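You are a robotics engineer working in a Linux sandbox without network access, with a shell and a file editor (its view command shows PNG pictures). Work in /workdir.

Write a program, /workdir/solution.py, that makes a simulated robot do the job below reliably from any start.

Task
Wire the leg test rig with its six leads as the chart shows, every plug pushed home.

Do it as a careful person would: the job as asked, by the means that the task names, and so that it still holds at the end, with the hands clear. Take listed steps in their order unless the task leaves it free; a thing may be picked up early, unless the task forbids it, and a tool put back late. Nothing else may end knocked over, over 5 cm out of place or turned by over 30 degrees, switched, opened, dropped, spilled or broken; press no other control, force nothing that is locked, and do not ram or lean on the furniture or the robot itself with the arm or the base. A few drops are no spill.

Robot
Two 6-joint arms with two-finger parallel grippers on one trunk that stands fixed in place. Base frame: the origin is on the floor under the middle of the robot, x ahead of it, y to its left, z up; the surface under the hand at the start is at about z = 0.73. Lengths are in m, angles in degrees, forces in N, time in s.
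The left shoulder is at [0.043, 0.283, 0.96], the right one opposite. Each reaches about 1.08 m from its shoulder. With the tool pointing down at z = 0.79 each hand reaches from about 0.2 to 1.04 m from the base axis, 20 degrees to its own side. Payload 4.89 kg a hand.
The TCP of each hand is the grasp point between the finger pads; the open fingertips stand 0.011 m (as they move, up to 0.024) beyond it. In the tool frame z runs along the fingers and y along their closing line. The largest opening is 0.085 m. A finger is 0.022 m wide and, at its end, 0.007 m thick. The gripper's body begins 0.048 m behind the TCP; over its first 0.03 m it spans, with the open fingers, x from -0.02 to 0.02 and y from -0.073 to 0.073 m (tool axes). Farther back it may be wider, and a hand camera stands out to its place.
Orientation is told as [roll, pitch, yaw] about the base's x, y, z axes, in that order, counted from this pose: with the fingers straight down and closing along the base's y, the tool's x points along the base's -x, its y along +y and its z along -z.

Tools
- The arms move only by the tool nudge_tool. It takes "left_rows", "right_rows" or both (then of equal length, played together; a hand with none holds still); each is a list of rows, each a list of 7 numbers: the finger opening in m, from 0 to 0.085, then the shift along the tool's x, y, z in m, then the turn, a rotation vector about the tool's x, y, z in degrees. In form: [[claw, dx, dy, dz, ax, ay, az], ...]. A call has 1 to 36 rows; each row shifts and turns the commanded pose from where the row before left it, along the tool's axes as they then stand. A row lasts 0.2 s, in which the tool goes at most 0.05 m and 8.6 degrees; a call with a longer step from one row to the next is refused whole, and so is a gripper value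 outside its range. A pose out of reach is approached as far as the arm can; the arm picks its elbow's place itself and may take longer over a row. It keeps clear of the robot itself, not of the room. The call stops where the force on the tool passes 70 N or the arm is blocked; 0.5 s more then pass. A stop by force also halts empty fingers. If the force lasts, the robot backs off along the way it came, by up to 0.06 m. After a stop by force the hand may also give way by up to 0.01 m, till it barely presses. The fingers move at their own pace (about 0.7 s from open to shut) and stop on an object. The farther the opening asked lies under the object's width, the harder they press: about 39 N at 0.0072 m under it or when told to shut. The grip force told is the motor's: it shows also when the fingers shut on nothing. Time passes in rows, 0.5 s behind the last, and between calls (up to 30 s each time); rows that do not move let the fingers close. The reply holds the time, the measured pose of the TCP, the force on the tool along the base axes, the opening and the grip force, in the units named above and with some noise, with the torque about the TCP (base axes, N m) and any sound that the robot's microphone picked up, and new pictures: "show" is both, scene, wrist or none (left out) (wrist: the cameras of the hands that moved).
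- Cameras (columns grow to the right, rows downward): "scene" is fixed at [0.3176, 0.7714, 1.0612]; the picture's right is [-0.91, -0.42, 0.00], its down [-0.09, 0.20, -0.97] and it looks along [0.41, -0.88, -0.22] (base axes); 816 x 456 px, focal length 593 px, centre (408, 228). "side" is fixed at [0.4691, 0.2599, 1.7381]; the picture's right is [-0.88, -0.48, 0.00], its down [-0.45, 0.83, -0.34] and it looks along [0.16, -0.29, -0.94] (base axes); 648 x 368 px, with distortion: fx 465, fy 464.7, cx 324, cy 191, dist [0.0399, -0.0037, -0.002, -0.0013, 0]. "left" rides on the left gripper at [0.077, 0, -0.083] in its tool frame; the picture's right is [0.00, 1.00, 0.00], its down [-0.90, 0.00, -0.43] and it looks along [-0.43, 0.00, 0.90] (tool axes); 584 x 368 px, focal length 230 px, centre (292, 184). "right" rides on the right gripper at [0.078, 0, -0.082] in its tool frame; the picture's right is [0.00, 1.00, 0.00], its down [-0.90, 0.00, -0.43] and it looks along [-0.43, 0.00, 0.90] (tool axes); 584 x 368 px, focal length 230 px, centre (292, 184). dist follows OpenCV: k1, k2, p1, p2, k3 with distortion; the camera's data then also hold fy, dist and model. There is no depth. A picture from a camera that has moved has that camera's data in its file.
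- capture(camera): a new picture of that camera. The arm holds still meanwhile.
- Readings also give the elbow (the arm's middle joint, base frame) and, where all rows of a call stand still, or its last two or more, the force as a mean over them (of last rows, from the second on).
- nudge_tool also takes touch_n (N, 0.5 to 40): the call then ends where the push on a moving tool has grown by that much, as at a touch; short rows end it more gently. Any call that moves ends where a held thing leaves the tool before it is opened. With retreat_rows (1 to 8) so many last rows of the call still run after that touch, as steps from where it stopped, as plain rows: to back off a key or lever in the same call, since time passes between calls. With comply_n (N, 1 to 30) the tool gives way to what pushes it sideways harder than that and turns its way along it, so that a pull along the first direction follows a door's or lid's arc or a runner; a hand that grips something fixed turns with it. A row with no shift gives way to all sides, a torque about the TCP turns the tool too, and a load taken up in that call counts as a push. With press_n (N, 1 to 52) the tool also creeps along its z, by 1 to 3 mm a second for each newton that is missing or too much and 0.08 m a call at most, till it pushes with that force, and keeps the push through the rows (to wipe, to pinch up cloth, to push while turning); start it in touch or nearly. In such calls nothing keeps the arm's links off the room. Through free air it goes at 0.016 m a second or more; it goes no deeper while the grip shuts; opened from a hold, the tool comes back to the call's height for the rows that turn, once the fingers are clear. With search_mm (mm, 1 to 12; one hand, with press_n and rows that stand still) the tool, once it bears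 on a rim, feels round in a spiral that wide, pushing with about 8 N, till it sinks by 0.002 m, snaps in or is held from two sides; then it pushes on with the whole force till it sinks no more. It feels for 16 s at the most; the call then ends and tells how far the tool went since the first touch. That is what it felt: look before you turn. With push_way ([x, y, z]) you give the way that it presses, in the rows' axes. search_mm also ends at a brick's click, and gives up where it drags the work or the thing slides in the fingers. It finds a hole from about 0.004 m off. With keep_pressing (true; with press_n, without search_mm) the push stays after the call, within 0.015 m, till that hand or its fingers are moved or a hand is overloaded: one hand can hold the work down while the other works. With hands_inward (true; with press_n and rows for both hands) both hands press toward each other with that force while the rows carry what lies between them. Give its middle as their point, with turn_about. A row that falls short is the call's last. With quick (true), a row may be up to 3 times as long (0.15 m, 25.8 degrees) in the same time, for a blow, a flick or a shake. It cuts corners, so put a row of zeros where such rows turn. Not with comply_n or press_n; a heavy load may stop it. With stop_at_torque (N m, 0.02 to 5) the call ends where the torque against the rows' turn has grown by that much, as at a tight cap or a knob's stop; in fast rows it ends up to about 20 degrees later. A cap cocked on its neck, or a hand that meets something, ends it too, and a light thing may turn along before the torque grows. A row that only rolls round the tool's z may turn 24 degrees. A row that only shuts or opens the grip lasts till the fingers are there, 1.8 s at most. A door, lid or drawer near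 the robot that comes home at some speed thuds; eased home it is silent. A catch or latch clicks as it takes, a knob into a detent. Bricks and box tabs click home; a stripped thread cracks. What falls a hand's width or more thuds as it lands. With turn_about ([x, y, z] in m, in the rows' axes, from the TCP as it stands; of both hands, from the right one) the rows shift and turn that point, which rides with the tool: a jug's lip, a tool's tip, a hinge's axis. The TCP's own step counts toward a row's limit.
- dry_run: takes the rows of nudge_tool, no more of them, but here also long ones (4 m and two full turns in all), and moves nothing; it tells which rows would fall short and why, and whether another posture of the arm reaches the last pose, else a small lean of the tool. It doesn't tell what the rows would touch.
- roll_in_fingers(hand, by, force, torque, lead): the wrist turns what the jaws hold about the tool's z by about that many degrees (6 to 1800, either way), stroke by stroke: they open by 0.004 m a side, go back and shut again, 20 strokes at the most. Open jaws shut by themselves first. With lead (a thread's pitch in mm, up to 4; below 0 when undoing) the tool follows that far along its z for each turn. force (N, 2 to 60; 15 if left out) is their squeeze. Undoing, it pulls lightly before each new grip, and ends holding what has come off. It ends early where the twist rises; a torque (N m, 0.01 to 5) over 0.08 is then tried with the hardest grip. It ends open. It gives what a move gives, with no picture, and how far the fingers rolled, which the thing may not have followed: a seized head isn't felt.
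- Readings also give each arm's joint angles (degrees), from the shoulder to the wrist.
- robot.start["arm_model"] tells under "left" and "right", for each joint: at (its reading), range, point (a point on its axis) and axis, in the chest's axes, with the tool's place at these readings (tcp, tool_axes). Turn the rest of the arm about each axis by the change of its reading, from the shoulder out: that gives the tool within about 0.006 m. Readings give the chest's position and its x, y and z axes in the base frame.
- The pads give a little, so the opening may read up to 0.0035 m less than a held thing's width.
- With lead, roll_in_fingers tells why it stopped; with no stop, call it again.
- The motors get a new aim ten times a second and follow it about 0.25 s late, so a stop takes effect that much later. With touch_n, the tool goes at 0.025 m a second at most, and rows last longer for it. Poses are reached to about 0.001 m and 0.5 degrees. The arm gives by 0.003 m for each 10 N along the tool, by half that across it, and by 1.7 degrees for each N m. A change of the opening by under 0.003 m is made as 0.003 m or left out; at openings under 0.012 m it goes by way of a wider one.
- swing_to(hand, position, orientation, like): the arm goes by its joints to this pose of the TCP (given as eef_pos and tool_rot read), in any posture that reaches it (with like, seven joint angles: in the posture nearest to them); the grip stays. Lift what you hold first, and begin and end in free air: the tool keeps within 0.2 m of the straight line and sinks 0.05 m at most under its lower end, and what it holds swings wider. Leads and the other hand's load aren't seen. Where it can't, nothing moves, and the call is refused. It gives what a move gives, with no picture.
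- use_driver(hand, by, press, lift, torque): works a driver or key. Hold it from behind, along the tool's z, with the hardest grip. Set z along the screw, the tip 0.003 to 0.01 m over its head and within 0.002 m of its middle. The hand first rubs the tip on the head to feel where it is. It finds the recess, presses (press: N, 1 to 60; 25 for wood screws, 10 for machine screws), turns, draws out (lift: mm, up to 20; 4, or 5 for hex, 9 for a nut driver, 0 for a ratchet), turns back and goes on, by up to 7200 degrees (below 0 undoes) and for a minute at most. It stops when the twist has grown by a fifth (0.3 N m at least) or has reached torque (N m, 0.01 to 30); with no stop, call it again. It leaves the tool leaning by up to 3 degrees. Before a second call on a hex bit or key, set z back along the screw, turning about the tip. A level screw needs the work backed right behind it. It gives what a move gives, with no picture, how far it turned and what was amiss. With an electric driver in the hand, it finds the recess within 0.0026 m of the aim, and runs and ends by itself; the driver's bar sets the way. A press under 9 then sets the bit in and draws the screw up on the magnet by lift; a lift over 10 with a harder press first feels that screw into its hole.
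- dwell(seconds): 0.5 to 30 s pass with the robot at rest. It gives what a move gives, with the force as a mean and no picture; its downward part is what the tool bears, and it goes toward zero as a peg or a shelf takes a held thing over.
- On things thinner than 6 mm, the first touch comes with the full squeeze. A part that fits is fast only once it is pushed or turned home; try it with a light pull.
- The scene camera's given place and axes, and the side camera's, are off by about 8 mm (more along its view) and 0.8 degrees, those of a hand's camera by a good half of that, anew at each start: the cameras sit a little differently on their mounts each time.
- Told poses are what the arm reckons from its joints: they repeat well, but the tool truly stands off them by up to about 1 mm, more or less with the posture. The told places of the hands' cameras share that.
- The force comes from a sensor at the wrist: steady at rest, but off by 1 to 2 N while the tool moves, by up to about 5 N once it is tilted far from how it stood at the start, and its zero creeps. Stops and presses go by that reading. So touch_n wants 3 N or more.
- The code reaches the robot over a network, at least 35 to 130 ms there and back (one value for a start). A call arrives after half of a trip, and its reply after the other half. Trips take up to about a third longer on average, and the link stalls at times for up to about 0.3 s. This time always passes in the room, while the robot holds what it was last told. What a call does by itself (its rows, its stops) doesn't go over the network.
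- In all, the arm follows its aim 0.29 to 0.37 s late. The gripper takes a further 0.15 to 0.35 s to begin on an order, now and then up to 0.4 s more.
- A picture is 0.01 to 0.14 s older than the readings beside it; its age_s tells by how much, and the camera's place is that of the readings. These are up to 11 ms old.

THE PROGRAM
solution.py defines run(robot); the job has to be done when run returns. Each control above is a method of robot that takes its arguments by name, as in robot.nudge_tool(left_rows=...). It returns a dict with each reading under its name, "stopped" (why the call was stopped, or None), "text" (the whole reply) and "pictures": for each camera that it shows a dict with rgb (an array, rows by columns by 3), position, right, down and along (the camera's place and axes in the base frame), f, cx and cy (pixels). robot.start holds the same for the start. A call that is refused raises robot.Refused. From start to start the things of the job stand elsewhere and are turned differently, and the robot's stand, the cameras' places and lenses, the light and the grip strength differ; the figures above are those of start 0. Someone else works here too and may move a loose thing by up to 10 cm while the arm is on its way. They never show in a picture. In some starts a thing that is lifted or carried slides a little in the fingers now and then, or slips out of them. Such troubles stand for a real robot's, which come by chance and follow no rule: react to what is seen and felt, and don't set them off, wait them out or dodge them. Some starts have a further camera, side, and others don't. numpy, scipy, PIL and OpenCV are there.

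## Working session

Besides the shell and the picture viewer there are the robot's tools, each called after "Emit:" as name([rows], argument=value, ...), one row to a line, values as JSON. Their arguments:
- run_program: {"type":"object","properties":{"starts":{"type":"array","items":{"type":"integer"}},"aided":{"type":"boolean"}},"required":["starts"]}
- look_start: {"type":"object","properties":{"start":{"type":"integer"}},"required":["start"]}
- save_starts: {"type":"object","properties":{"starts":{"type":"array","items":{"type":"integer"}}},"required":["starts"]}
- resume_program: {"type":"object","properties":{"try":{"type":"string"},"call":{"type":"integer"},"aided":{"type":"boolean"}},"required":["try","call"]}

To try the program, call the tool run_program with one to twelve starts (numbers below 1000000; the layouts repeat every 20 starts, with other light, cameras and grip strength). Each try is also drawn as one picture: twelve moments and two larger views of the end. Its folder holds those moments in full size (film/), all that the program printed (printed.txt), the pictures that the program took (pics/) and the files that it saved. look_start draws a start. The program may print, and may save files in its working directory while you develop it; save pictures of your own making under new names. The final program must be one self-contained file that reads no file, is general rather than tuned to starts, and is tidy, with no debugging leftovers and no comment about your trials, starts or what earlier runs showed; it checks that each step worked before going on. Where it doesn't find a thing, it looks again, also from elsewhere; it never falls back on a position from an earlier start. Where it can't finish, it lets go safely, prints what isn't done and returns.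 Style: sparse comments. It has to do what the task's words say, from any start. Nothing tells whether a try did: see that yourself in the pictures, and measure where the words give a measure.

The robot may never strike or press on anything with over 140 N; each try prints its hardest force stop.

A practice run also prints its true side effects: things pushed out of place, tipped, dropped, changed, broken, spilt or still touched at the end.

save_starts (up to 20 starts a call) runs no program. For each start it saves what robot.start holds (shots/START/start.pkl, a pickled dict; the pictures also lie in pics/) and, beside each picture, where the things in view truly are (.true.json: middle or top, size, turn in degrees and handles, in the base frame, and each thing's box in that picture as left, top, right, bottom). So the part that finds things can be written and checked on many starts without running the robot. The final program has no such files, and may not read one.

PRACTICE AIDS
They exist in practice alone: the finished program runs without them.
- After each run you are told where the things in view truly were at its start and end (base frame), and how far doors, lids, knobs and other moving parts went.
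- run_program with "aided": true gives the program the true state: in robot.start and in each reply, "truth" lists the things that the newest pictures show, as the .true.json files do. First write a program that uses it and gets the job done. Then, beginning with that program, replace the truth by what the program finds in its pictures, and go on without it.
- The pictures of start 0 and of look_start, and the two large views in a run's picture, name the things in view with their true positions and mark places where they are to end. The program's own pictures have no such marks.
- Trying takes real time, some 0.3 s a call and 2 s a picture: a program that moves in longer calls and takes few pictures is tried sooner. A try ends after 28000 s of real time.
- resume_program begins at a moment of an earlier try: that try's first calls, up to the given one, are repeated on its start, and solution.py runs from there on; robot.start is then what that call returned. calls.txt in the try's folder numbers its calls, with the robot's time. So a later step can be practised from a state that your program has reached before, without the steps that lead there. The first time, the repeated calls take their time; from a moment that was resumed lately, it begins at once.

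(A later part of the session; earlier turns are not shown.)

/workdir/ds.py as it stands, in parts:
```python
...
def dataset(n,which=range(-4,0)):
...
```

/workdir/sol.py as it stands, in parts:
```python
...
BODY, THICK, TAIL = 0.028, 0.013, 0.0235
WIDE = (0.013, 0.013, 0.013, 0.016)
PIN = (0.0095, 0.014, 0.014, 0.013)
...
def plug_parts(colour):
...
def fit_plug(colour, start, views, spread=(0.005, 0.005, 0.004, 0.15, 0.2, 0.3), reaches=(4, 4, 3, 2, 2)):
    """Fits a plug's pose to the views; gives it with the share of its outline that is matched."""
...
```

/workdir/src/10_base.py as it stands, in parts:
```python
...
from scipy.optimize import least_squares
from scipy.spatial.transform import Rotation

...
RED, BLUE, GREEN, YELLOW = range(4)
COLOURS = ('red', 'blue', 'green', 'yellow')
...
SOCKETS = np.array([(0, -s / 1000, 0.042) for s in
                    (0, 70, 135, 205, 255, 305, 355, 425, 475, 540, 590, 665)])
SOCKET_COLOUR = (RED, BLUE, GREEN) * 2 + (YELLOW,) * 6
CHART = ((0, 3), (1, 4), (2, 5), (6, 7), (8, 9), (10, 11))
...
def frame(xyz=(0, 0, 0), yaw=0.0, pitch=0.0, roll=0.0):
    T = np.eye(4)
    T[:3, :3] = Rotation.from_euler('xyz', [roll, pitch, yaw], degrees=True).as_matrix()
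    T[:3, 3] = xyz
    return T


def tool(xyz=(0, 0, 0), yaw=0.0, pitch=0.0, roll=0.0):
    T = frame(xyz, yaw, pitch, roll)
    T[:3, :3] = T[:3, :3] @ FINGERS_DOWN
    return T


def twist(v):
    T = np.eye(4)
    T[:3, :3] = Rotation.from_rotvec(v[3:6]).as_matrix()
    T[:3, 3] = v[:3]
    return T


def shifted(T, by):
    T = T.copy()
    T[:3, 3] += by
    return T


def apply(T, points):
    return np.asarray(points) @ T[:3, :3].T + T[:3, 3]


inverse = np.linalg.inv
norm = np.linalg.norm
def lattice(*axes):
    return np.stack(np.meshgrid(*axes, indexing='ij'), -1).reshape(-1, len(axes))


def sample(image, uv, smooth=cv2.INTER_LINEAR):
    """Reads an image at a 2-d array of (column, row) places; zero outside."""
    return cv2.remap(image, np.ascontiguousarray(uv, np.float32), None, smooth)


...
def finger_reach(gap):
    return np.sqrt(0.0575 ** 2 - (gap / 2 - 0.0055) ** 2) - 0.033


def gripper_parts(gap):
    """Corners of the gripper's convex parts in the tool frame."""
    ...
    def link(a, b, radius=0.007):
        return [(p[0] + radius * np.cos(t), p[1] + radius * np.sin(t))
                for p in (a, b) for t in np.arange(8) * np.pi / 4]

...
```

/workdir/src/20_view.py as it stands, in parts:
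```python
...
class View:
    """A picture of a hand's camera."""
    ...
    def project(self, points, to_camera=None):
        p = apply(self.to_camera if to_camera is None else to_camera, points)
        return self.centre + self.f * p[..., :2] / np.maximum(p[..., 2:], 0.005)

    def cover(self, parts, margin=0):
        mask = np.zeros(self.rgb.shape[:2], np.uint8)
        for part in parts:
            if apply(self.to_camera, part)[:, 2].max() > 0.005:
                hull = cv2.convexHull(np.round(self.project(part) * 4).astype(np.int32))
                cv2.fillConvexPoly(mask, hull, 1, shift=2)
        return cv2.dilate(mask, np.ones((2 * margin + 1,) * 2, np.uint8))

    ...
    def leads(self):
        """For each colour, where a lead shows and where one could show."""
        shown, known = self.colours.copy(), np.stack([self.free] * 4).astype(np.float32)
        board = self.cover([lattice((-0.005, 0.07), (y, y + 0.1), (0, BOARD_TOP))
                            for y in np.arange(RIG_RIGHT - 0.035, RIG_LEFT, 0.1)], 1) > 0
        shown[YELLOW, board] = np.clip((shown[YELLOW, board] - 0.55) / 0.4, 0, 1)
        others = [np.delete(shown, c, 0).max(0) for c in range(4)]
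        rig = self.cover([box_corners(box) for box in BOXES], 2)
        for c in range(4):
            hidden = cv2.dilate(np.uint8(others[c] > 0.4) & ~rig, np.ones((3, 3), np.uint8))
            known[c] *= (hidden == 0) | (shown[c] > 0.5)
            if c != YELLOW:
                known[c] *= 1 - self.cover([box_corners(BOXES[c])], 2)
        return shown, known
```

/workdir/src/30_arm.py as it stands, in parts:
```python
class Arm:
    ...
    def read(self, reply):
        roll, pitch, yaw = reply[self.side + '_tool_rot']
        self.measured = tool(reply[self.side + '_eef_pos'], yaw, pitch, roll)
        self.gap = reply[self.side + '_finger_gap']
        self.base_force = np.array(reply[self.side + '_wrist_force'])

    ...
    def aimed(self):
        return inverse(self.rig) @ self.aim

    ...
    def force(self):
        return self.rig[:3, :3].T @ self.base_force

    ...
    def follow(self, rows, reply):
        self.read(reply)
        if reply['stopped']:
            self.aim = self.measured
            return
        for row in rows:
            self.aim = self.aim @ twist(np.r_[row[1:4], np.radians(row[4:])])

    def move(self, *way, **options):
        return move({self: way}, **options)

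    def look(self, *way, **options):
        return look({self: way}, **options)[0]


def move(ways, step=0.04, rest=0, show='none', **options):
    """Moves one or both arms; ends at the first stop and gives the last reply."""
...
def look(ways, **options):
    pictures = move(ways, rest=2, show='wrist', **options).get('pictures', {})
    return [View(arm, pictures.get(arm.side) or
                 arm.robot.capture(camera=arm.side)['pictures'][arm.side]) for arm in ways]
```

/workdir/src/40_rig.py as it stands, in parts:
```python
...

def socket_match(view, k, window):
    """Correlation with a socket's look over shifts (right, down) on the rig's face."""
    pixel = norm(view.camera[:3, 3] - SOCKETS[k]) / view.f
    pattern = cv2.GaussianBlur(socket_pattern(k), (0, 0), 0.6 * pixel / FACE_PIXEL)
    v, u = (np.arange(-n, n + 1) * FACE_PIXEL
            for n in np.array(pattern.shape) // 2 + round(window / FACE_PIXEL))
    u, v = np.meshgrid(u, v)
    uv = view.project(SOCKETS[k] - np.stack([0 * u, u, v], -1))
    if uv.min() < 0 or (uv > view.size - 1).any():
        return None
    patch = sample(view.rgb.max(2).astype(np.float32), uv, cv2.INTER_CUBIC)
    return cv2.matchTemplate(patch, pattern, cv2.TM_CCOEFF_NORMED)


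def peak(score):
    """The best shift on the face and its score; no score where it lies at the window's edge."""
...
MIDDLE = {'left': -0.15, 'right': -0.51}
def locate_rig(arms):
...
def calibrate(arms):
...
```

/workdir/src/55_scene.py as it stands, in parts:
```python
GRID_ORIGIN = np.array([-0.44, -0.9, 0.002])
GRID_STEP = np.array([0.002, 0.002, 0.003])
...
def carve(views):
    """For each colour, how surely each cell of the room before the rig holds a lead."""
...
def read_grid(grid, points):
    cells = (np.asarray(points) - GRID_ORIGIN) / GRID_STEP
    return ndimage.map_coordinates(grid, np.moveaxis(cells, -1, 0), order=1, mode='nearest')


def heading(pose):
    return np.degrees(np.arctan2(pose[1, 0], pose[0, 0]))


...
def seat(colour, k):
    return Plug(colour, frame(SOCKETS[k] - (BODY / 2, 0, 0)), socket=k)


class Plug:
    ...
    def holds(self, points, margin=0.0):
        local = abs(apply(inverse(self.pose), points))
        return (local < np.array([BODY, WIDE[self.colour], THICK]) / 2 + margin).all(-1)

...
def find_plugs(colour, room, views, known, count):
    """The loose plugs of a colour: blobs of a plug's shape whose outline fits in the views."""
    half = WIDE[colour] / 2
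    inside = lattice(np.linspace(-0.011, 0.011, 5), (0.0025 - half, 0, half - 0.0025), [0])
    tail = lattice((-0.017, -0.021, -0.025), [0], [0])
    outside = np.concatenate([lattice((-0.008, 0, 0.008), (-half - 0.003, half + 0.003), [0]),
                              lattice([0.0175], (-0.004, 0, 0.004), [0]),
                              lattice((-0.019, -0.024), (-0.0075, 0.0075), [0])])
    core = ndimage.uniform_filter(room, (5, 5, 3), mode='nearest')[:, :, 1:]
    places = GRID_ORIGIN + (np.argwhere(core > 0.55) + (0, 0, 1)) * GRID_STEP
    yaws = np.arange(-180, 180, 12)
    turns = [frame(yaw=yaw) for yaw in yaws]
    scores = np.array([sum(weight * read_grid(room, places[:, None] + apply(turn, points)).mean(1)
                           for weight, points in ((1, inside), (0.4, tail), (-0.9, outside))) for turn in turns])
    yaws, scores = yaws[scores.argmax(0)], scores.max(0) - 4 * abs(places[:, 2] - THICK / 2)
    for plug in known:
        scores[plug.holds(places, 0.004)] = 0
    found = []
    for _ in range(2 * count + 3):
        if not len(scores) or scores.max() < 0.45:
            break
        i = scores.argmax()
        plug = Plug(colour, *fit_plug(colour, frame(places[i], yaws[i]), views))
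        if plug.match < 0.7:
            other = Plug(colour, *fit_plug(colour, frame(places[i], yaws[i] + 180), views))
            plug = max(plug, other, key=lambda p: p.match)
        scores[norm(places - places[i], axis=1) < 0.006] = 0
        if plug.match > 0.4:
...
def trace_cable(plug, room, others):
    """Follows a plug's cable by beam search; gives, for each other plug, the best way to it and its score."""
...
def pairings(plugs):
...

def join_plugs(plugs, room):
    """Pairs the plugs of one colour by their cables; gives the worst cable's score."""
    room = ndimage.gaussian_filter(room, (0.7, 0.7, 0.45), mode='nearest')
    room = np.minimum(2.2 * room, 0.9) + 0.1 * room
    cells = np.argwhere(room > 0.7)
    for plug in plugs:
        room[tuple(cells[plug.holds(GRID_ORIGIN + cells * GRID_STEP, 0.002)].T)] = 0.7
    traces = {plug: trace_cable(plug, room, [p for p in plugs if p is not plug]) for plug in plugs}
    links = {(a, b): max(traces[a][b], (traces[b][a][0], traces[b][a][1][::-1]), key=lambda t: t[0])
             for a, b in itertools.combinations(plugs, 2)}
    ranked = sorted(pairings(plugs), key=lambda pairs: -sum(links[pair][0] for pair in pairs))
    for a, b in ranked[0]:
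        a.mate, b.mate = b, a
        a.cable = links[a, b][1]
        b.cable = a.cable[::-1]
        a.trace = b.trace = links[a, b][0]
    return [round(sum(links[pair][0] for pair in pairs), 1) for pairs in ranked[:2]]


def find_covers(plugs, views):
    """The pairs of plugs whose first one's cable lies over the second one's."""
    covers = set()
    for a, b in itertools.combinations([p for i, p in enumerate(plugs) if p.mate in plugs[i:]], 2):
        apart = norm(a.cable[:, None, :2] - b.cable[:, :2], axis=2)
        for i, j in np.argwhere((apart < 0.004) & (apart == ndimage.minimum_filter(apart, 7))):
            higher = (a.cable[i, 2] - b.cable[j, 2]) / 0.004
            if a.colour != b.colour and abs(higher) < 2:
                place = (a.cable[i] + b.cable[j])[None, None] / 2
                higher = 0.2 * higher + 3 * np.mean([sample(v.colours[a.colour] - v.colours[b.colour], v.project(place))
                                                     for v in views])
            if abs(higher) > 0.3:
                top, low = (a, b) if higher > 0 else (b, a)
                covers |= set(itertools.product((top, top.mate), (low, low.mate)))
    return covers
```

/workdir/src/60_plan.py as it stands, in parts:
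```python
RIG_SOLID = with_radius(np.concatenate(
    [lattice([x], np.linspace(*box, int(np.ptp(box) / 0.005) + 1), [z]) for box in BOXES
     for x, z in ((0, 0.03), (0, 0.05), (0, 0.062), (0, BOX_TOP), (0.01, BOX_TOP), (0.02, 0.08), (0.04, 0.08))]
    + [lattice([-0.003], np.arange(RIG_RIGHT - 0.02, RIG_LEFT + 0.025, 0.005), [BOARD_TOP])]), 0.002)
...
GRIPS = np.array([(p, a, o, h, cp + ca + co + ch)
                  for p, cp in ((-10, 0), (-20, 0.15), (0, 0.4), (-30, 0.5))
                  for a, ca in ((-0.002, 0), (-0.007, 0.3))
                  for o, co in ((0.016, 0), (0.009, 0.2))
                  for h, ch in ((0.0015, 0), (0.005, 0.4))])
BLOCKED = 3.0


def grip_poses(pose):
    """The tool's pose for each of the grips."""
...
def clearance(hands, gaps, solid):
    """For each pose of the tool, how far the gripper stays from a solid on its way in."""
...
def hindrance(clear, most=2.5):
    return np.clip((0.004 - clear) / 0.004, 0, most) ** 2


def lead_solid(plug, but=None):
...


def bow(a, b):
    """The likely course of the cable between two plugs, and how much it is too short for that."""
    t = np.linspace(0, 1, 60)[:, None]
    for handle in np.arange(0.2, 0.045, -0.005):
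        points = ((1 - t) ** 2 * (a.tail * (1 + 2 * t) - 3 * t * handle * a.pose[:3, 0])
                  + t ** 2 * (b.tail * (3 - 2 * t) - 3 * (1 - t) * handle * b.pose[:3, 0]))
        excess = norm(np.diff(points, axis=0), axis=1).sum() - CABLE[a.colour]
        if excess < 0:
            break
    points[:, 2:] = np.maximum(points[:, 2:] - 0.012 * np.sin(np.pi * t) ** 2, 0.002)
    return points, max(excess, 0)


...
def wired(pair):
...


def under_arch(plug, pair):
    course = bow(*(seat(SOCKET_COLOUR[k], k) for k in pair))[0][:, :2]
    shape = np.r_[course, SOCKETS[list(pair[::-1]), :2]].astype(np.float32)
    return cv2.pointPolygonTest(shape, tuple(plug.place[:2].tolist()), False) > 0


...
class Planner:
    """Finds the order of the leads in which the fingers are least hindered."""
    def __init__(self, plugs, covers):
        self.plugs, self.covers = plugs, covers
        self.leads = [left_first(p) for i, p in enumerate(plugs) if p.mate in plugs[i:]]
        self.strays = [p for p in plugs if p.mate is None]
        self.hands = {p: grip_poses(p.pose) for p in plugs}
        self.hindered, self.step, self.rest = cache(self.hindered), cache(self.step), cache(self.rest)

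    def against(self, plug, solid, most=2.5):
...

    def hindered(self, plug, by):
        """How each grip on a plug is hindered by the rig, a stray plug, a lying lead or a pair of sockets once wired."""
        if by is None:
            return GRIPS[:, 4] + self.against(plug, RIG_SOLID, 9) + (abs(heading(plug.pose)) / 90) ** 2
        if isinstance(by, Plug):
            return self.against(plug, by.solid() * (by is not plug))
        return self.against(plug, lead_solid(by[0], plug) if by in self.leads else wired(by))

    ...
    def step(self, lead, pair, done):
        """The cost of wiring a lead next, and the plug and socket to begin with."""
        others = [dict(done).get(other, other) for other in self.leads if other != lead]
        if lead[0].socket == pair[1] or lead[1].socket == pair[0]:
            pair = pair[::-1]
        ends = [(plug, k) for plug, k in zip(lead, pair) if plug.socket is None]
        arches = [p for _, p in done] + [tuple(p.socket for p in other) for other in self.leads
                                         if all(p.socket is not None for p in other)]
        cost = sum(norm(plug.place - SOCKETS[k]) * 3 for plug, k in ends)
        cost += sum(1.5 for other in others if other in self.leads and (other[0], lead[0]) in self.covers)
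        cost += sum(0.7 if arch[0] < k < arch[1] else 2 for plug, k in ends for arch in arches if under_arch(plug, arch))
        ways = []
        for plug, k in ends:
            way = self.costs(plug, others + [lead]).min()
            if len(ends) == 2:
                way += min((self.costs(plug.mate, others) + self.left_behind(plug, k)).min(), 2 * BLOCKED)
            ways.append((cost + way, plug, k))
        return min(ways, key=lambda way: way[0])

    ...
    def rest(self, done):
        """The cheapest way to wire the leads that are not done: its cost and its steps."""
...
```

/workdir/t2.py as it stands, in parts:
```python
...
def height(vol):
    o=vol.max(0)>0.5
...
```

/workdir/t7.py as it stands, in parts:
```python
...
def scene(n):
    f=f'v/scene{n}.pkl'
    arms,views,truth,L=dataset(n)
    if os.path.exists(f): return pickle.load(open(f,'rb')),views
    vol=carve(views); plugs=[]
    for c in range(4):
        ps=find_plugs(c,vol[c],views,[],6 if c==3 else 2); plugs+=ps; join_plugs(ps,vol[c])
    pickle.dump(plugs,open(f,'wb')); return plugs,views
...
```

```bash
cd /workdir && python3 - <<'EOF'
s=open('src/20_view.py').read()
s=s.replace("""        shown, known = self.colours.copy(), np.stack([self.free] * 4).astype(np.float32)
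""","""        free = self.free
        if self.gap < 0.02:
            free = free | (self.cover([apply(self.hand, lattice((-0.03, 0.03), (-0.012, 0.012), (0, 0.03)))]) > 0)
        shown, known = self.colours.copy(), np.stack([free] * 4).astype(np.float32)
""")
open('src/20_view.py','w').write(s)

s=open('src/30_arm.py').read()
s=s.replace("""        self.read(reply)
        if reply['stopped']:
            self.aim = self.measured
            return
        for row in rows:
            self.aim = self.aim @ twist(np.r_[row[1:4], np.radians(row[4:])])
""","""        self.read(reply)
        for row in rows:
            self.aim = self.aim @ twist(np.r_[row[1:4], np.radians(row[4:])])
        if reply['stopped']:
            self.aim = self.measured

    def settle(self, goal):
        \"\"\"Takes out what the tool still misses of a pose in free air.\"\"\"
        for _ in range(3):
            self.aim = self.measured
            self.move(goal, rest=1)
            miss = inverse(goal) @ self.pose
            if norm(miss[:3, 3]) < 0.0003 and Rotation.from_matrix(miss[:3, :3]).magnitude() < 0.006:
                break
""")
s=s.replace("""    return [View(arm, pictures""","""    for arm in ways:
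        if norm(arm.aim[:3, 3] - arm.measured[:3, 3]) > 0.004 or arm.pose[2, 3] > 0.1:
            arm.aim = arm.measured
    return [View(arm, pictures""")
open('src/30_arm.py','w').write(s)

s=open('src/40_rig.py').read()
s=s.replace("def socket_match(view, k, window):","def socket_match(view, k, window, hidden=None):")
s=s.replace("""    return cv2.matchTemplate(patch, pattern""","""    if hidden is not None:
        hidden = sample(np.float32(hidden), uv) > 0.3
        if hidden.mean() > 0.6:
            return None
        patch[hidden] = np.median(patch[~hidden])
    return cv2.matchTemplate(patch, pattern""")
open('src/40_rig.py','w').write(s)

s=open('src/55_scene.py').read()
a=s.index("def join_plugs"); b=s.index("def find_covers")
s=s[:a]+'''def join_plugs(plugs, room, earlier):
    """Pairs the plugs of one colour by their cables; tells whether that is beyond doubt."""
    if len(plugs) < 2:
        return False
    room = ndimage.gaussian_filter(room, (0.7, 0.7, 0.45), mode='nearest')
    room = np.minimum(2.2 * room, 0.9) + 0.1 * room
    cells = np.argwhere(room > 0.7)
    for plug in plugs:
        room[tuple(cells[plug.holds(GRID_ORIGIN + cells * GRID_STEP, 0.002)].T)] = 0.7
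    traces = {plug: trace_cable(plug, room, [p for p in plugs if p is not plug]) for plug in plugs}
    links = {}
    for a, b in itertools.combinations(plugs, 2):
        score, cable = max(traces[a][b], (traces[b][a][0], traces[b][a][1][::-1]), key=lambda link: link[0])
        unmoved = any(p.mate and norm(p.place - a.place) + norm(p.mate.place - b.place) < 0.012 for p in earlier)
        links[a, b] = score + 3 * unmoved, cable
    ranked = sorted(((sum(links[pair][0] for pair in pairs), pairs) for pairs in pairings(plugs)),
                    key=lambda choice: -choice[0])
    for a, b in ranked[0][1]:
        a.trace = b.trace = links[a, b][0]
        if links[a, b][0] > -30 or len(plugs) == 2:
            a.mate, b.mate = b, a
            a.cable, b.cable = links[a, b][1], links[a, b][1][::-1]
    return all(p.mate for p in plugs) and (len(ranked) == 1 or ranked[0][0] > ranked[1][0] + 4)


def find_seated(colour, room, views):
    """The plugs of a colour that sit in sockets, home or not."""
    plugs = []
    for k in np.flatnonzero(np.equal(SOCKET_COLOUR, colour)):
        probes = SOCKETS[k] + lattice((-0.027, -0.031, -0.035), [0], (-0.001, 0.001))
        if read_grid(room, probes).mean() > 0.55:
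            fits = [fit_plug(colour, shifted(seat(colour, k).pose, (-out, 0, 0)), views,
                             (0.005, 0.0007, 0.0007, 0.01, 0.02, 0.02)) for out in (0, 0.005)]
            pose, match = max(fits, key=lambda fit: fit[1])
            if match > 0.45:
                plugs.append(Plug(colour, pose, match, int(k)))
    return plugs


'''+s[b:]
s+='''

# Places of the tool, from the middle of a hand's half of the rig: x, y, z, pitch.
SURVEY_POSES = ((-0.03, 0.21, 0.185, 12), (-0.2, 0.12, 0.2, 0), (-0.09, 0, 0.19, 6),
                (-0.2, -0.12, 0.2, 0), (-0.03, -0.21, 0.185, 12))
FARTHER_POSES = ((-0.33, -0.2, 0.2, 0), (-0.36, 0.0, 0.2, 5), (-0.33, 0.2, 0.2, 0))


def read_scene(views, earlier):
    plugs, sure = [], True
    for colour, room in enumerate(carve(views)):
        count = SOCKET_COLOUR.count(colour)
        found = find_seated(colour, room, views)
        found += find_plugs(colour, room, views, found, count - len(found))
        sure &= join_plugs(found, room, earlier) and len(found) == count
        plugs += found
    return plugs, sure


def survey(arms, earlier):
    """Finds all plugs and cables, and which cables lie on which; in doubt, it looks again from elsewhere."""
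    scenes = []
    for attempt in range(3):
        for arm in arms:
            arm.claw = 0.085
        views = []
        for x, y, z, pitch in SURVEY_POSES + FARTHER_POSES * (attempt > 0):
            place = np.array([x - 0.012 * attempt, y + (0, 0.04, -0.04)[attempt], z])
            views += look({arm: [tool(place + (0, MIDDLE[arm.side], 0), pitch=pitch)] for arm in arms})
        plugs, sure = read_scene(views, earlier)
        scenes.append((plugs, find_covers(plugs, views)))
        if sure:
            return scenes[-1]
    return max(scenes[::-1], key=lambda scene: sum(p.mate is not None for p in scene[0]))
'''
s=s.replace("""    half = WIDE[colour] / 2
    inside =""","""    if count <= 0:
        return []
    half = WIDE[colour] / 2
    inside =""")
s=s.replace("""    found = []
    for _ in range(2 * count + 3):
        if not len(scores) or scores.max() < 0.45:""","""    found = []
    for _ in range(2 * count + 3):
        if scores.max(initial=0) < 0.45:""")
open('src/55_scene.py','w').write(s)

s=open('src/60_plan.py').read()
s=s.replace('''def under_arch(plug, pair):
    course = bow(*(seat(SOCKET_COLOUR[k], k) for k in pair))[0][:, :2]
    shape = np.r_[course, SOCKETS[list(pair[::-1]), :2]].astype(np.float32)
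    return cv2.pointPolygonTest(shape, tuple(plug.place[:2].tolist()), False) > 0
''','''def under_arch(place, pair):
    shape = np.r_[wired(pair)[:BOW_POINTS, :2], SOCKETS[list(pair[::-1]), :2]].astype(np.float32)
    return cv2.pointPolygonTest(shape, tuple(place[:2].tolist()), False) > 0
''')
s=s.replace("under_arch(plug, arch)","under_arch(plug.place, arch)")
s=s.replace("BLOCKED = 3.0\n","BLOCKED = 2.5\nBOW_POINTS = 60\n").replace("np.linspace(0, 1, 60)","np.linspace(0, 1, BOW_POINTS)")
s=s.replace("        self.hindered, self.step, self.rest = cache(self.hindered), cache(self.step), cache(self.rest)",
"        self.hindered, self.left_behind, self.rest = map(cache, (self.hindered, self.left_behind, self.rest))")
s=s.replace("""            return self.against(plug, by.solid() * (by is not plug))
""","""            return 0 if by is plug else self.against(plug, by.solid())
""")
s+='''
    def grip(self, plug, without=None, more=()):
        """The best grip on a plug as things lie, and its cost."""
        costs = self.costs(plug, [lead for lead in self.leads if lead != without] + list(more))
        return costs.argmin(), costs.min()

    def free_place(self, plug):
        """The nearest place for a plug that is clear of the other leads and of all arches to come."""
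        others = [lead_solid(lead[0]) for lead in self.leads if plug not in lead]
        others += [p.solid() for p in self.strays + [plug.mate] if p not in (plug, None)]
        arches = [pair for pair in CHART if plug.colour == YELLOW or SOCKET_COLOUR[pair[0]] != plug.colour]
        solid = np.concatenate(others + [wired(pair) for pair in arches] + [RIG_SOLID])
        tree = cKDTree(solid[:, :2])
        places = lattice(np.arange(-0.27, -0.04, 0.01), plug.place[1] + np.arange(-0.14, 0.141, 0.01), [THICK / 2])
        best = np.inf, None
        for place in places[np.argsort(norm(places - plug.place, axis=1))]:
            cost = norm(place - plug.place) * 8
            if cost > best[0]:
                break
            moved = Plug(plug.colour, frame(place))
            hand = grip_poses(moved.pose)[:1]
            cost += hindrance(clearance(hand, WIDE[plug.colour] + GRIPS[0, 2], solid)[0] - 0.008, 4)
            cost += hindrance(tree.query(moved.solid()[:, :2])[0].min() - 0.004) / 2
            cost += sum(2 for pair in arches if under_arch(place, pair))
            if cost < best[0] and plug.mate is not None:
                cost += bow(moved, plug.mate)[1] / (0.04 if plug.mate.socket is None else 0.002)
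            best = min(best, (cost, moved.pose), key=lambda choice: choice[0])
        return best[1]

    def next_move(self):
        """The plug to take next, and the socket for it or a place out of the way."""
        steps = self.rest(frozenset())[1]
        if not steps:
            return None, None
        plug, k, pair, _ = steps[0]
        lead = next(lead for lead in self.leads if plug in lead)
        for later, *_ in steps[1:]:
            for other in (later, later.mate):
                if (other.socket is None and self.grip(other)[1] < BLOCKED
                        and self.grip(other, lead, [pair])[1] > BLOCKED):
                    return other, self.free_place(other)
        return plug, k
'''
open('src/60_plan.py','w').write(s)
s=open('src/10_base.py').read()
s=s.replace("from scipy.spatial.transform","from scipy.spatial import cKDTree\nfrom scipy.spatial.transform")
open('src/10_base.py','w').write(s)
EOF
cat > src/70_hand.py <<'EOF'
HOVER, CARRY = 0.115, 0.063


def drawn_back(hand, z):
    """The tool's pose, moved along its own axis to a height."""
    return shifted(hand, hand[:3, 2] * (z - hand[2, 3]) / hand[2, 2])


def flattened(pose):
    """A plug that lies nearly flat on the table lies quite flat."""
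    if abs(pose[2, 0]) < 0.07 and pose[2, 3] < 0.0087:
        return frame((*pose[:2, 3], THICK / 2), heading(pose))
    return pose


class Grip:
    """One plug in one hand, from taking it to letting it go."""

    def __init__(self, arm, plug):
        self.arm, self.plug, self.colour = arm, plug, plug.colour
        self.opening = WIDE[plug.colour] + 0.012
        self.held = self.seen = None

    @property
    def holding(self):
        return abs(self.arm.gap - WIDE[self.colour]) < 0.0013

    @property
    def pose(self):
        return self.arm.pose @ self.held

    def hand_for(self, pose):
        return pose @ inverse(self.held)

    def move(self, *poses, **options):
        return self.arm.move(*map(self.hand_for, poses), **options)

    def take(self, grip):
        """Looks whether the plug is still there and shuts the fingers on it."""
        arm, pose = self.arm, self.plug.pose
        self.opening = arm.claw = WIDE[self.colour] + GRIPS[grip, 2]
        view = arm.look(drawn_back(grip_poses(pose)[grip], HOVER))
        if self.plug.socket is None:
            pose, match = fit_plug(self.colour, flattened(pose), [view], (0.003, 0.003, 0.0003, 0.01, 0.01, 0.1))
            print('  hover', round(match, 2), ((pose - self.plug.pose)[:3, 3] * 1000).round(1))
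            if match < 0.55 * self.plug.match or norm(pose[:3, 3] - self.plug.place) > 0.006:
                return False
            pose = flattened(pose)
        hand = grip_poses(pose)[grip]
        arm.move(drawn_back(hand, hand[2, 3] + 0.03))
        reply = arm.move(hand, touch_n=6)
        print('  down', reply['stopped'] is not None, ((arm.pose - hand)[:3, 3] * 1000).round(1), arm.force)
        if norm(arm.pose[:3, 3] - hand[:3, 3]) < 0.003:
            arm.claw = 0
            arm.move()
            view = arm.look()
            print('  gap', arm.gap, arm.force)
            if self.holding:
                self.find_in_hand(view, pose)
                return True
        self.let_go()
        return False

    def find_in_hand(self, view, pose):
        # The fingers have centred the plug and set it square; its place along them is open.
        local = inverse(view.hand) @ pose
        held = np.eye(4)
        held[:3, :3] = Rotation.from_euler('y', np.arctan2(-local[2, 0], local[0, 0])).as_matrix()
        held[[0, 2], 3] = local[[0, 2], 3]
        pose, match = fit_plug(self.colour, view.hand @ held, [view], (0.002, 0.001, 0.0001, 0.002, 0.002, 0.002))
        self.held = held @ frame(((inverse(view.hand @ held) @ pose)[0, 3], 0, 0))
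        self.seen = self.sight(view, self.held)[0]
        print('  held', round(match, 2), ((inverse(view.hand @ held) @ pose)[:3, 3] * 1000).round(1))

    def sight(self, view, guess):
        pose, match = fit_plug(self.colour, view.hand @ guess, [view], (0.0015, 0.001, 0.0015, 0.003, 0.06, 0.003))
        return inverse(view.hand) @ pose, match

    def has_slid(self, view):
        now, match = self.sight(view, self.seen)
        points = plug_parts(self.colour)[0]
        before, after = (view.project(apply(view.hand @ held, points)) for held in (self.seen, now))
        print('  slid', round(match, 2), abs(after - before)[:, 1].max().round(1), ((inverse(self.seen) @ now)[:3, 3] * 1000).round(1),
              'y', (now[1, 3] * 1000).round(2))
        return match < 0.3 or abs(after - before)[:, 1].max() > 3.5

    def carry(self, goal):
        """Lifts the plug over all else to a pose; stops if its cable pulls or the plug is lost."""
        start = self.arm.aimed
        lifted = drawn_back(start, start[2, 3] + max(CARRY - (start @ self.held)[2, 3], 0)) @ self.held
        clear = shifted(lifted, (min(0, -0.04 - lifted[0, 3]), 0, 0))
        reply = self.move(lifted, clear, shifted(goal, (0, 0, CARRY - goal[2, 3])), goal, touch_n=10)
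        print('  carry', reply['stopped'], self.arm.gap, self.arm.force)
        return not reply['stopped'] and self.holding

    def put_down(self, goal):
        """Lays the plug on the table, or on what lies there, and lets go."""
        self.carry(shifted(goal, (0, 0, 0.02)))
        if self.holding:
            here = self.arm.aimed
            lowest = drawn_back(here, 0.0015 + finger_reach(THICK) * -here[2, 2] + 0.011 * abs(here[2, 0]))
            self.arm.move(shifted(here, (0, 0, lowest[2, 3] - here[2, 3])), touch_n=4)
        self.let_go()

    def let_go(self):
        self.arm.claw = self.opening
        self.arm.move()
        self.arm.move(drawn_back(self.arm.aimed, max(HOVER, self.arm.aimed[2, 3])))

    def socket_shift(self, view, k):
        """How far the socket, seen between the fingers, lies to the side of where it is expected."""
        pin = lattice((0, BODY / 2 + PIN[self.colour]), (-0.006, 0.006), (-0.004, 0.004))
        parts = [apply(view.hand, p) for p in gripper_parts(view.gap)[:2]] + [apply(view.hand @ self.held, pin)]
        score = socket_match(view, k, 0.003, view.cover(parts))
        shift, match = (np.zeros(3), 0) if score is None else peak(score)
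        print('  socket', round(match, 2), (shift * 1000).round(2))
        return shift[1] if match > 0.7 else 0

    def push(self, home):
        """Pushes the plug along its axis; tells whether it clicked and how far it stands out."""
        reply = self.move(shifted(home, (-0.006, 0, 0)), step=0.0015, touch_n=9)
        out = home[0, 3] - self.pose[0, 3]
        print('  push1', reply['stopped'] is not None, round(out * 1000, 1), self.arm.force)
        if out < PIN[self.colour] - 0.002:
            reply = self.move(shifted(home, (0.0025, 0, 0)), step=0.0012, touch_n=26)
            print('  push2', reply['stopped'] is not None, reply.get('heard'), ((home - self.pose)[:3, 3] * 1000).round(1), self.arm.force)
        return 'snap' in str(reply.get('heard')), home[0, 3] - self.pose[0, 3]

    def ease_off(self):
        self.arm.move(shifted(self.arm.aimed, (self.arm.force[0] * 0.00013, 0, 0)))

    def plug_in(self, k):
        """Takes the plug to a socket and pushes it home; tells whether it clicked."""
        arm, home = self.arm, seat(self.colour, k).pose
        ready = shifted(home, (-PIN[self.colour] - 0.004, 0, 0))
        eye = apply(inverse(self.held), (0.077, 0, -0.083))
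        waiting = shifted(ready, (0.002 - 0.01 * (0.027 - eye[0]) / eye[2], 0, 0))
        if self.carry(waiting):
            view = arm.look()
            if self.holding and not self.has_slid(view):
                side = self.socket_shift(view, k)
                for dy, dz in ((0, 0), (0.0012, 0), (-0.0012, 0), (0, 0.002), (0, -0.002)):
                    shift = (0, side + dy, dz)
                    self.move(shifted(ready, shift))
                    arm.settle(self.hand_for(shifted(ready, shift)))
                    print('  ready', ((shifted(ready, shift) - self.pose)[:3, 3] * 1000).round(2), arm.force)
                    clicked, out = self.push(shifted(home, shift))
                    if clicked or out < PIN[self.colour] - 0.004:
                        self.ease_off()
                        self.let_go()
                        return clicked
                    self.move(shifted(ready, shift))
        return None
EOF
cat > src/80_run.py <<'EOF'
PARKED = {'left': tool((-0.2, 0.12, 0.22)), 'right': tool((-0.2, -0.76, 0.22))}


def wire(arms):
    plugs, clicked = [], set()
    for _ in range(26):
        plugs, covers = survey(arms, plugs)
        planner = Planner(plugs, covers)
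        plug, goal = planner.next_move()
        print('scene', len(plugs), [(p.socket, round((p.place[0] + BODY / 2) * 1000, 1), round(p.match, 2)) for p in plugs if p.socket is not None], 'clicked', sorted(clicked))
        if plug is None:
            return
        grip, cost = planner.grip(plug)
        print('MOVE', COLOURS[plug.colour], plug.place.round(3), round(heading(plug.pose)), '->', goal if np.isscalar(goal) else goal[:3, 3].round(3), GRIPS[grip], round(cost, 1),
              ['%s%d:%.1f' % ('RBGY'[p.colour], k, c) for p, k, _, c in planner.rest(frozenset())[1]])
        arm, idle = arms[::-1] if plug.colour == YELLOW else arms
        move({idle: [PARKED[idle.side]], arm: [tool((-0.1, MIDDLE[arm.side], 0.17))]})
        hold = Grip(arm, plug)
        if not hold.take(grip):
            continue
        if np.isscalar(goal):
            result = hold.plug_in(goal)
            if result:
                clicked.add(goal)
            if result is not None:
                continue
            goal = planner.free_place(plug)
        if hold.holding:
            hold.put_down(goal)
        else:
            hold.let_go()


def run(robot):
    arms = Arm(robot, 'left'), Arm(robot, 'right')
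    if locate_rig(arms) and calibrate(arms):
        wire(arms)
    move({arm: [PARKED[arm.side]] for arm in arms})
EOF
cat > src/logger.py <<'EOF'
import pickle, time, traceback, builtins


class Logged:
    def __init__(self, robot):
        self.robot, self.start, self.Refused, self.n = robot, robot.start, robot.Refused, 0
        self.keep('start', {}, robot.start)

    def keep(self, name, args, r):
        d = {k: v for k, v in r.items() if k not in ('pictures', 'arm_model')}
        d.update(call=name, args=args, n=self.n, pictures={})
        STATE.update(n=self.n, clock=r.get('clock'))
        if r.get('heard') and r['heard'] not in ('snap', ['snap']):
            print('  HEARD', r['heard'])
        for c, p in r.get('pictures', {}).items():
            q = dict(p)
            q['png'] = cv2.imencode('.png', q.pop('rgb')[..., ::-1])[1]
            d['pictures'][c] = q
        with open('log.pkl', 'ab') as f:
            pickle.dump(d, f)

    def __getattr__(self, name):
        def call(**args):
            r = getattr(self.robot, name)(**args)
            self.n += 1
            self.keep(name, args, r)
            return r
        return call


STATE = {}


def print(*a):
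    with open('out.txt', 'a') as f:
        f.write('%4d %4d ' % (STATE['n'], STATE['clock']) + ' '.join(map(str, a)) + '\n')


_run, _read_scene = run, read_scene


def read_scene(views, earlier):
    plugs, sure = _read_scene(views, earlier)
    with open('scenes.pkl', 'ab') as f:
        pickle.dump(dict(n=STATE['n'], count=len(views) // 2, sure=sure, cal={v.arm.side: (v.arm.rig, v.arm.mount) for v in views},
                         plugs=[dict(vars(p), mate=plugs.index(p.mate) if p.mate else None) for p in plugs]), f)
    if not sure:
        print('UNSURE', [sum(p.colour == c for p in plugs) for c in range(4)], [round(getattr(p, 'trace', 0)) for p in plugs])
    return plugs, sure


def run(robot):
    np.set_printoptions(suppress=True, legacy='1.25')
    try:
        _run(Logged(robot))
    except Exception:
        print(traceback.format_exc())
        raise
EOF
python3 build.py logger && sed -i 's/join_plugs(ps,vol\[c\])/join_plugs(ps,vol[c],[])/' t7.py && python3 - <<'EOF'
from t7 import *
for n in (0,1,4,8,15,18,19):
    plugs,views=scene(n)
    t=time.time(); P=Planner(plugs,find_covers(plugs,views)); p,g=P.next_move()
    print(n,'%.1f'%(time.time()-t),COLOURS[p.colour],p.place,g if np.isscalar(g) else g[:3,3],P.grip(p))
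arms,views,truth,L=dataset(3)
print(read_scene(views,[])[1])
h=inverse(grip_poses(frame((0,0,.0065)))[0])@frame((0,0,.0065)); print(h, np.degrees(np.arctan2(-h[2,0],h[0,0])))
EOF
```

```text
0 0.4 green [-0.0273 -0.2335  0.0065] [-0.09   -0.2935  0.0065] (np.int64(0), np.float64(0.0005815910956394128))
1 0.3 yellow [-0.0515 -0.3874  0.0068] 7 (np.int64(0), np.float64(0.024846908002734206))
4 0.5 blue [-0.097  -0.1224  0.007 ] [-0.17   -0.1224  0.0065] (np.int64(0), np.float64(0.03289878954761567))
8 0.3 yellow [-0.09   -0.6055  0.0062] 10 (np.int64(0), np.float64(0.05216444552374315))
15 0.2 red [-0.0273 -0.0073  0.0078] 3 (np.int64(10), np.float64(0.48580655376620663))
18 0.3 green [-0.0868 -0.2587  0.0067] [-0.11   -0.2887  0.0065] (np.int64(0), np.float64(6.7886288786824195e-09))
19 0.4 blue [-0.1231 -0.2129  0.0064] [-0.18   -0.2029  0.0065] (np.int64(1), np.float64(0.4037190158481128))
True
[[-0.9848  0.     -0.1736 -0.002 ]
 [ 0.      1.      0.      0.    ]
 [ 0.1736  0.     -0.9848  0.0217]
 [ 0.      0.      0.      1.    ]] -170.0
```

Emit:
run_program(starts=[3,17,0,6], aided=true)

```text
start 3: the program ran to its end; ended at 819 s after 350 calls; force stops 0; side effects: none; picture: runs/009_start3/film.png
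truly, at the start (base frame, m): power lead middle [0.68, 0.38, 0.733]; power plug middle [0.788, 0.368, 0.736], turned -125.0 degrees; power plug middle [0.728, 0.282, 0.736], turned -125.0 degrees; sensor lead middle [0.676, 0.186, 0.733]; sensor plug middle [0.769, 0.239, 0.736], turned -85.0 degrees; sensor plug middle [0.777, 0.149, 0.736], turned -85.0 degrees; sensor lead middle [0.587, 0.018, 0.733]; sensor plug middle [0.675, 0.08, 0.736], turned -80.0 degrees; sensor plug middle [0.69, -0.009, 0.736], turned -80.0 degrees; bus lead middle [0.699, -0.133, 0.733]; bus plug middle [0.772, -0.09, 0.736], turned -79.0 degrees; bus plug middle [0.783, -0.145, 0.736], turned -79.0 degrees; bus lead middle [0.569, -0.196, 0.733]; bus plug middle [0.652, -0.178, 0.736], turned -97.0 degrees; bus plug middle [0.646, -0.234, 0.736], turned -97.0 degrees; bus lead middle [0.703, -0.32, 0.733]
truly, at the end (base frame, m): power lead middle [0.712, 0.197, 0.759]; power plug middle [0.795, 0.3, 0.772], turned -90.0 degrees; power plug middle [0.796, 0.095, 0.772], turned -90.0 degrees; sensor lead middle [0.711, 0.138, 0.754]; sensor plug middle [0.797, 0.23, 0.772], turned -90.0 degrees; sensor plug middle [0.798, 0.045, 0.772], turned -91.0 degrees; sensor lead middle [0.707, 0.078, 0.755]; sensor plug middle [0.794, 0.165, 0.772], turned -90.0 degrees; sensor plug middle [0.798, -0.005, 0.772], turned -90.0 degrees; bus lead middle [0.718, -0.09, 0.764]; bus plug middle [0.798, -0.055, 0.772], turned -90.0 degrees; bus plug middle [0.798, -0.125, 0.772], turned -90.0 degrees; bus lead middle [0.718, -0.207, 0.764]; bus plug middle [0.798, -0.175, 0.772], turned -90.0 degrees; bus plug middle [0.797, -0.24, 0.772], turned -90.0 degrees; bus lead middle [0.718, -0.328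, 0.764]

start 17: the program ran to its end; ended at 642 s after 274 calls; force stops 0; side effects: none; picture: runs/009_start17/film.png
truly, at the start (base frame, m): power lead middle [0.564, 0.345, 0.733]; power plug middle [0.659, 0.399, 0.736], turned -89.0 degrees; power plug middle [0.661, 0.295, 0.736], turned -89.0 degrees; sensor lead middle [0.455, 0.008, 0.733]; sensor plug middle [0.512, 0.099, 0.736], turned -57.0 degrees; sensor plug middle [0.561, 0.024, 0.736], turned -57.0 degrees; sensor lead middle [0.578, 0.09, 0.733]; sensor plug middle [0.682, 0.105, 0.736], turned -106.0 degrees; sensor plug middle [0.658, 0.019, 0.736], turned -106.0 degrees; bus lead middle [0.537, -0.102, 0.733]; bus plug middle [0.613, -0.062, 0.736], turned -81.0 degrees; bus plug middle [0.621, -0.118, 0.736], turned -81.0 degrees; bus lead middle [0.566, -0.213, 0.733]; bus plug middle [0.651, -0.209, 0.736], turned -106.0 degrees; bus plug middle [0.635, -0.263, 0.736], turned -106.0 degrees; bus lead middle [0.587, -0.39, 0.733]
truly, at the end (base frame, m): power lead middle [0.607, 0.196, 0.755]; power plug middle [0.691, 0.299, 0.771], turned -86.0 degrees; power plug middle [0.691, 0.096, 0.77], turned -92.0 degrees; sensor lead middle [0.609, 0.137, 0.755]; sensor plug middle [0.694, 0.23, 0.772], turned -89.0 degrees; sensor plug middle [0.697, 0.045, 0.772], turned -90.0 degrees; sensor lead middle [0.61, 0.082, 0.754]; sensor plug middle [0.698, 0.165, 0.772], turned -90.0 degrees; sensor plug middle [0.698, -0.005, 0.772], turned -90.0 degrees; bus lead middle [0.618, -0.089, 0.765]; bus plug middle [0.698, -0.055, 0.772], turned -90.0 degrees; bus plug middle [0.697, -0.125, 0.772], turned -90.0 degrees; bus lead middle [0.616, -0.206, 0.763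]; bus plug middle [0.697, -0.175, 0.772], turned -90.0 degrees; bus plug middle [0.694, -0.24, 0.772], turned -90.0 degrees; bus lead middle [0.618, -0.327, 0.764]

start 0: the program ran to its end; ended at 900 s after 383 calls; force stops 0; side effects: none; picture: runs/009_start0/film.png
truly, at the start (base frame, m): power lead middle [0.664, 0.24, 0.733]; power plug middle [0.724, 0.331, 0.736], turned -62.0 degrees; power plug middle [0.773, 0.239, 0.736], turned -62.0 degrees; sensor lead middle [0.575, 0.101, 0.733]; sensor plug middle [0.682, 0.104, 0.736], turned -113.0 degrees; sensor plug middle [0.647, 0.021, 0.737], turned -113.0 degrees; sensor lead middle [0.685, 0.018, 0.733]; sensor plug middle [0.785, 0.066, 0.736], turned -93.0 degrees; sensor plug middle [0.781, -0.023, 0.736], turned -93.0 degrees; bus lead middle [0.585, -0.13, 0.733]; bus plug middle [0.652, -0.078, 0.736], turned -71.0 degrees; bus plug middle [0.67, -0.131, 0.736], turned -71.0 degrees; bus lead middle [0.687, -0.157, 0.733]; bus plug middle [0.775, -0.143, 0.736], turned -122.0 degrees; bus plug middle [0.746, -0.191, 0.736], turned -122.0 degrees; bus lead middle [0.641, -0.338, 0.733]
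truly, at the end (base frame, m): power lead middle [0.71, 0.202, 0.757]; power plug middle [0.796, 0.3, 0.772], turned -89.0 degrees; power plug middle [0.791, 0.096, 0.771], turned -92.0 degrees; sensor lead middle [0.709, 0.139, 0.755]; sensor plug middle [0.797, 0.23, 0.772], turned -90.0 degrees; sensor plug middle [0.794, 0.045, 0.772], turned -91.0 degrees; sensor lead middle [0.708, 0.075, 0.759]; sensor plug middle [0.797, 0.165, 0.772], turned -90.0 degrees; sensor plug middle [0.798, -0.005, 0.772], turned -90.0 degrees; bus lead middle [0.716, -0.091, 0.763]; bus plug middle [0.794, -0.055, 0.772], turned -89.0 degrees; bus plug middle [0.798, -0.125, 0.772], turned -90.0 degrees; bus lead middle [0.729, -0.235, 0.762]; bus plug middle [0.797, -0.175, 0.772], turned -90.0 degrees; bus plug middle [0.798, -0.24, 0.772], turned -90.0 degrees; bus lead middle [0.718, -0.327, 0.764]

start 6: the program ran to its end; ended at 699 s after 293 calls; force stops 0; side effects: none; picture: runs/009_start6/film.png
truly, at the start (base frame, m): power lead middle [0.485, 0.31, 0.733]; power plug middle [0.593, 0.323, 0.736], turned -112.0 degrees; power plug middle [0.555, 0.226, 0.736], turned -112.0 degrees; sensor lead middle [0.433, 0.056, 0.733]; sensor plug middle [0.531, 0.098, 0.736], turned -92.0 degrees; sensor plug middle [0.529, 0.009, 0.737], turned -91.0 degrees; sensor lead middle [0.572, 0.021, 0.733]; sensor plug middle [0.651, 0.088, 0.736], turned -69.0 degrees; sensor plug middle [0.684, 0.004, 0.736], turned -69.0 degrees; bus lead middle [0.602, -0.089, 0.733]; bus plug middle [0.677, -0.05, 0.736], turned -82.0 degrees; bus plug middle [0.685, -0.106, 0.736], turned -82.0 degrees; bus lead middle [0.479, -0.249, 0.733]; bus plug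 middle [0.554, -0.21, 0.736], turned -82.0 degrees; bus plug middle [0.562, -0.265, 0.736], turned -82.0 degrees; bus lead middle [0.519, -0.383, 0.733]
truly, at the end (base frame, m): power lead middle [0.611, 0.195, 0.755]; power plug middle [0.691, 0.299, 0.77], turned -88.0 degrees; power plug middle [0.696, 0.095, 0.772], turned -90.0 degrees; sensor lead middle [0.611, 0.138, 0.758]; sensor plug middle [0.698, 0.23, 0.772], turned -90.0 degrees; sensor plug middle [0.698, 0.045, 0.772], turned -90.0 degrees; sensor lead middle [0.61, 0.087, 0.754]; sensor plug middle [0.698, 0.165, 0.772], turned -89.0 degrees; sensor plug middle [0.698, -0.005, 0.772], turned -91.0 degrees; bus lead middle [0.618, -0.09, 0.765]; bus plug middle [0.698, -0.055, 0.772], turned -90.0 degrees; bus plug middle [0.697, -0.125, 0.772], turned -90.0 degrees; bus lead middle [0.616, -0.206, 0.763]; bus plug middle [0.698, -0.175, 0.772], turned -90.0 degrees; bus plug middle [0.694, -0.24, 0.772], turned -90.0 degrees; bus lead middle [0.616, -0.326, 0.763]
```

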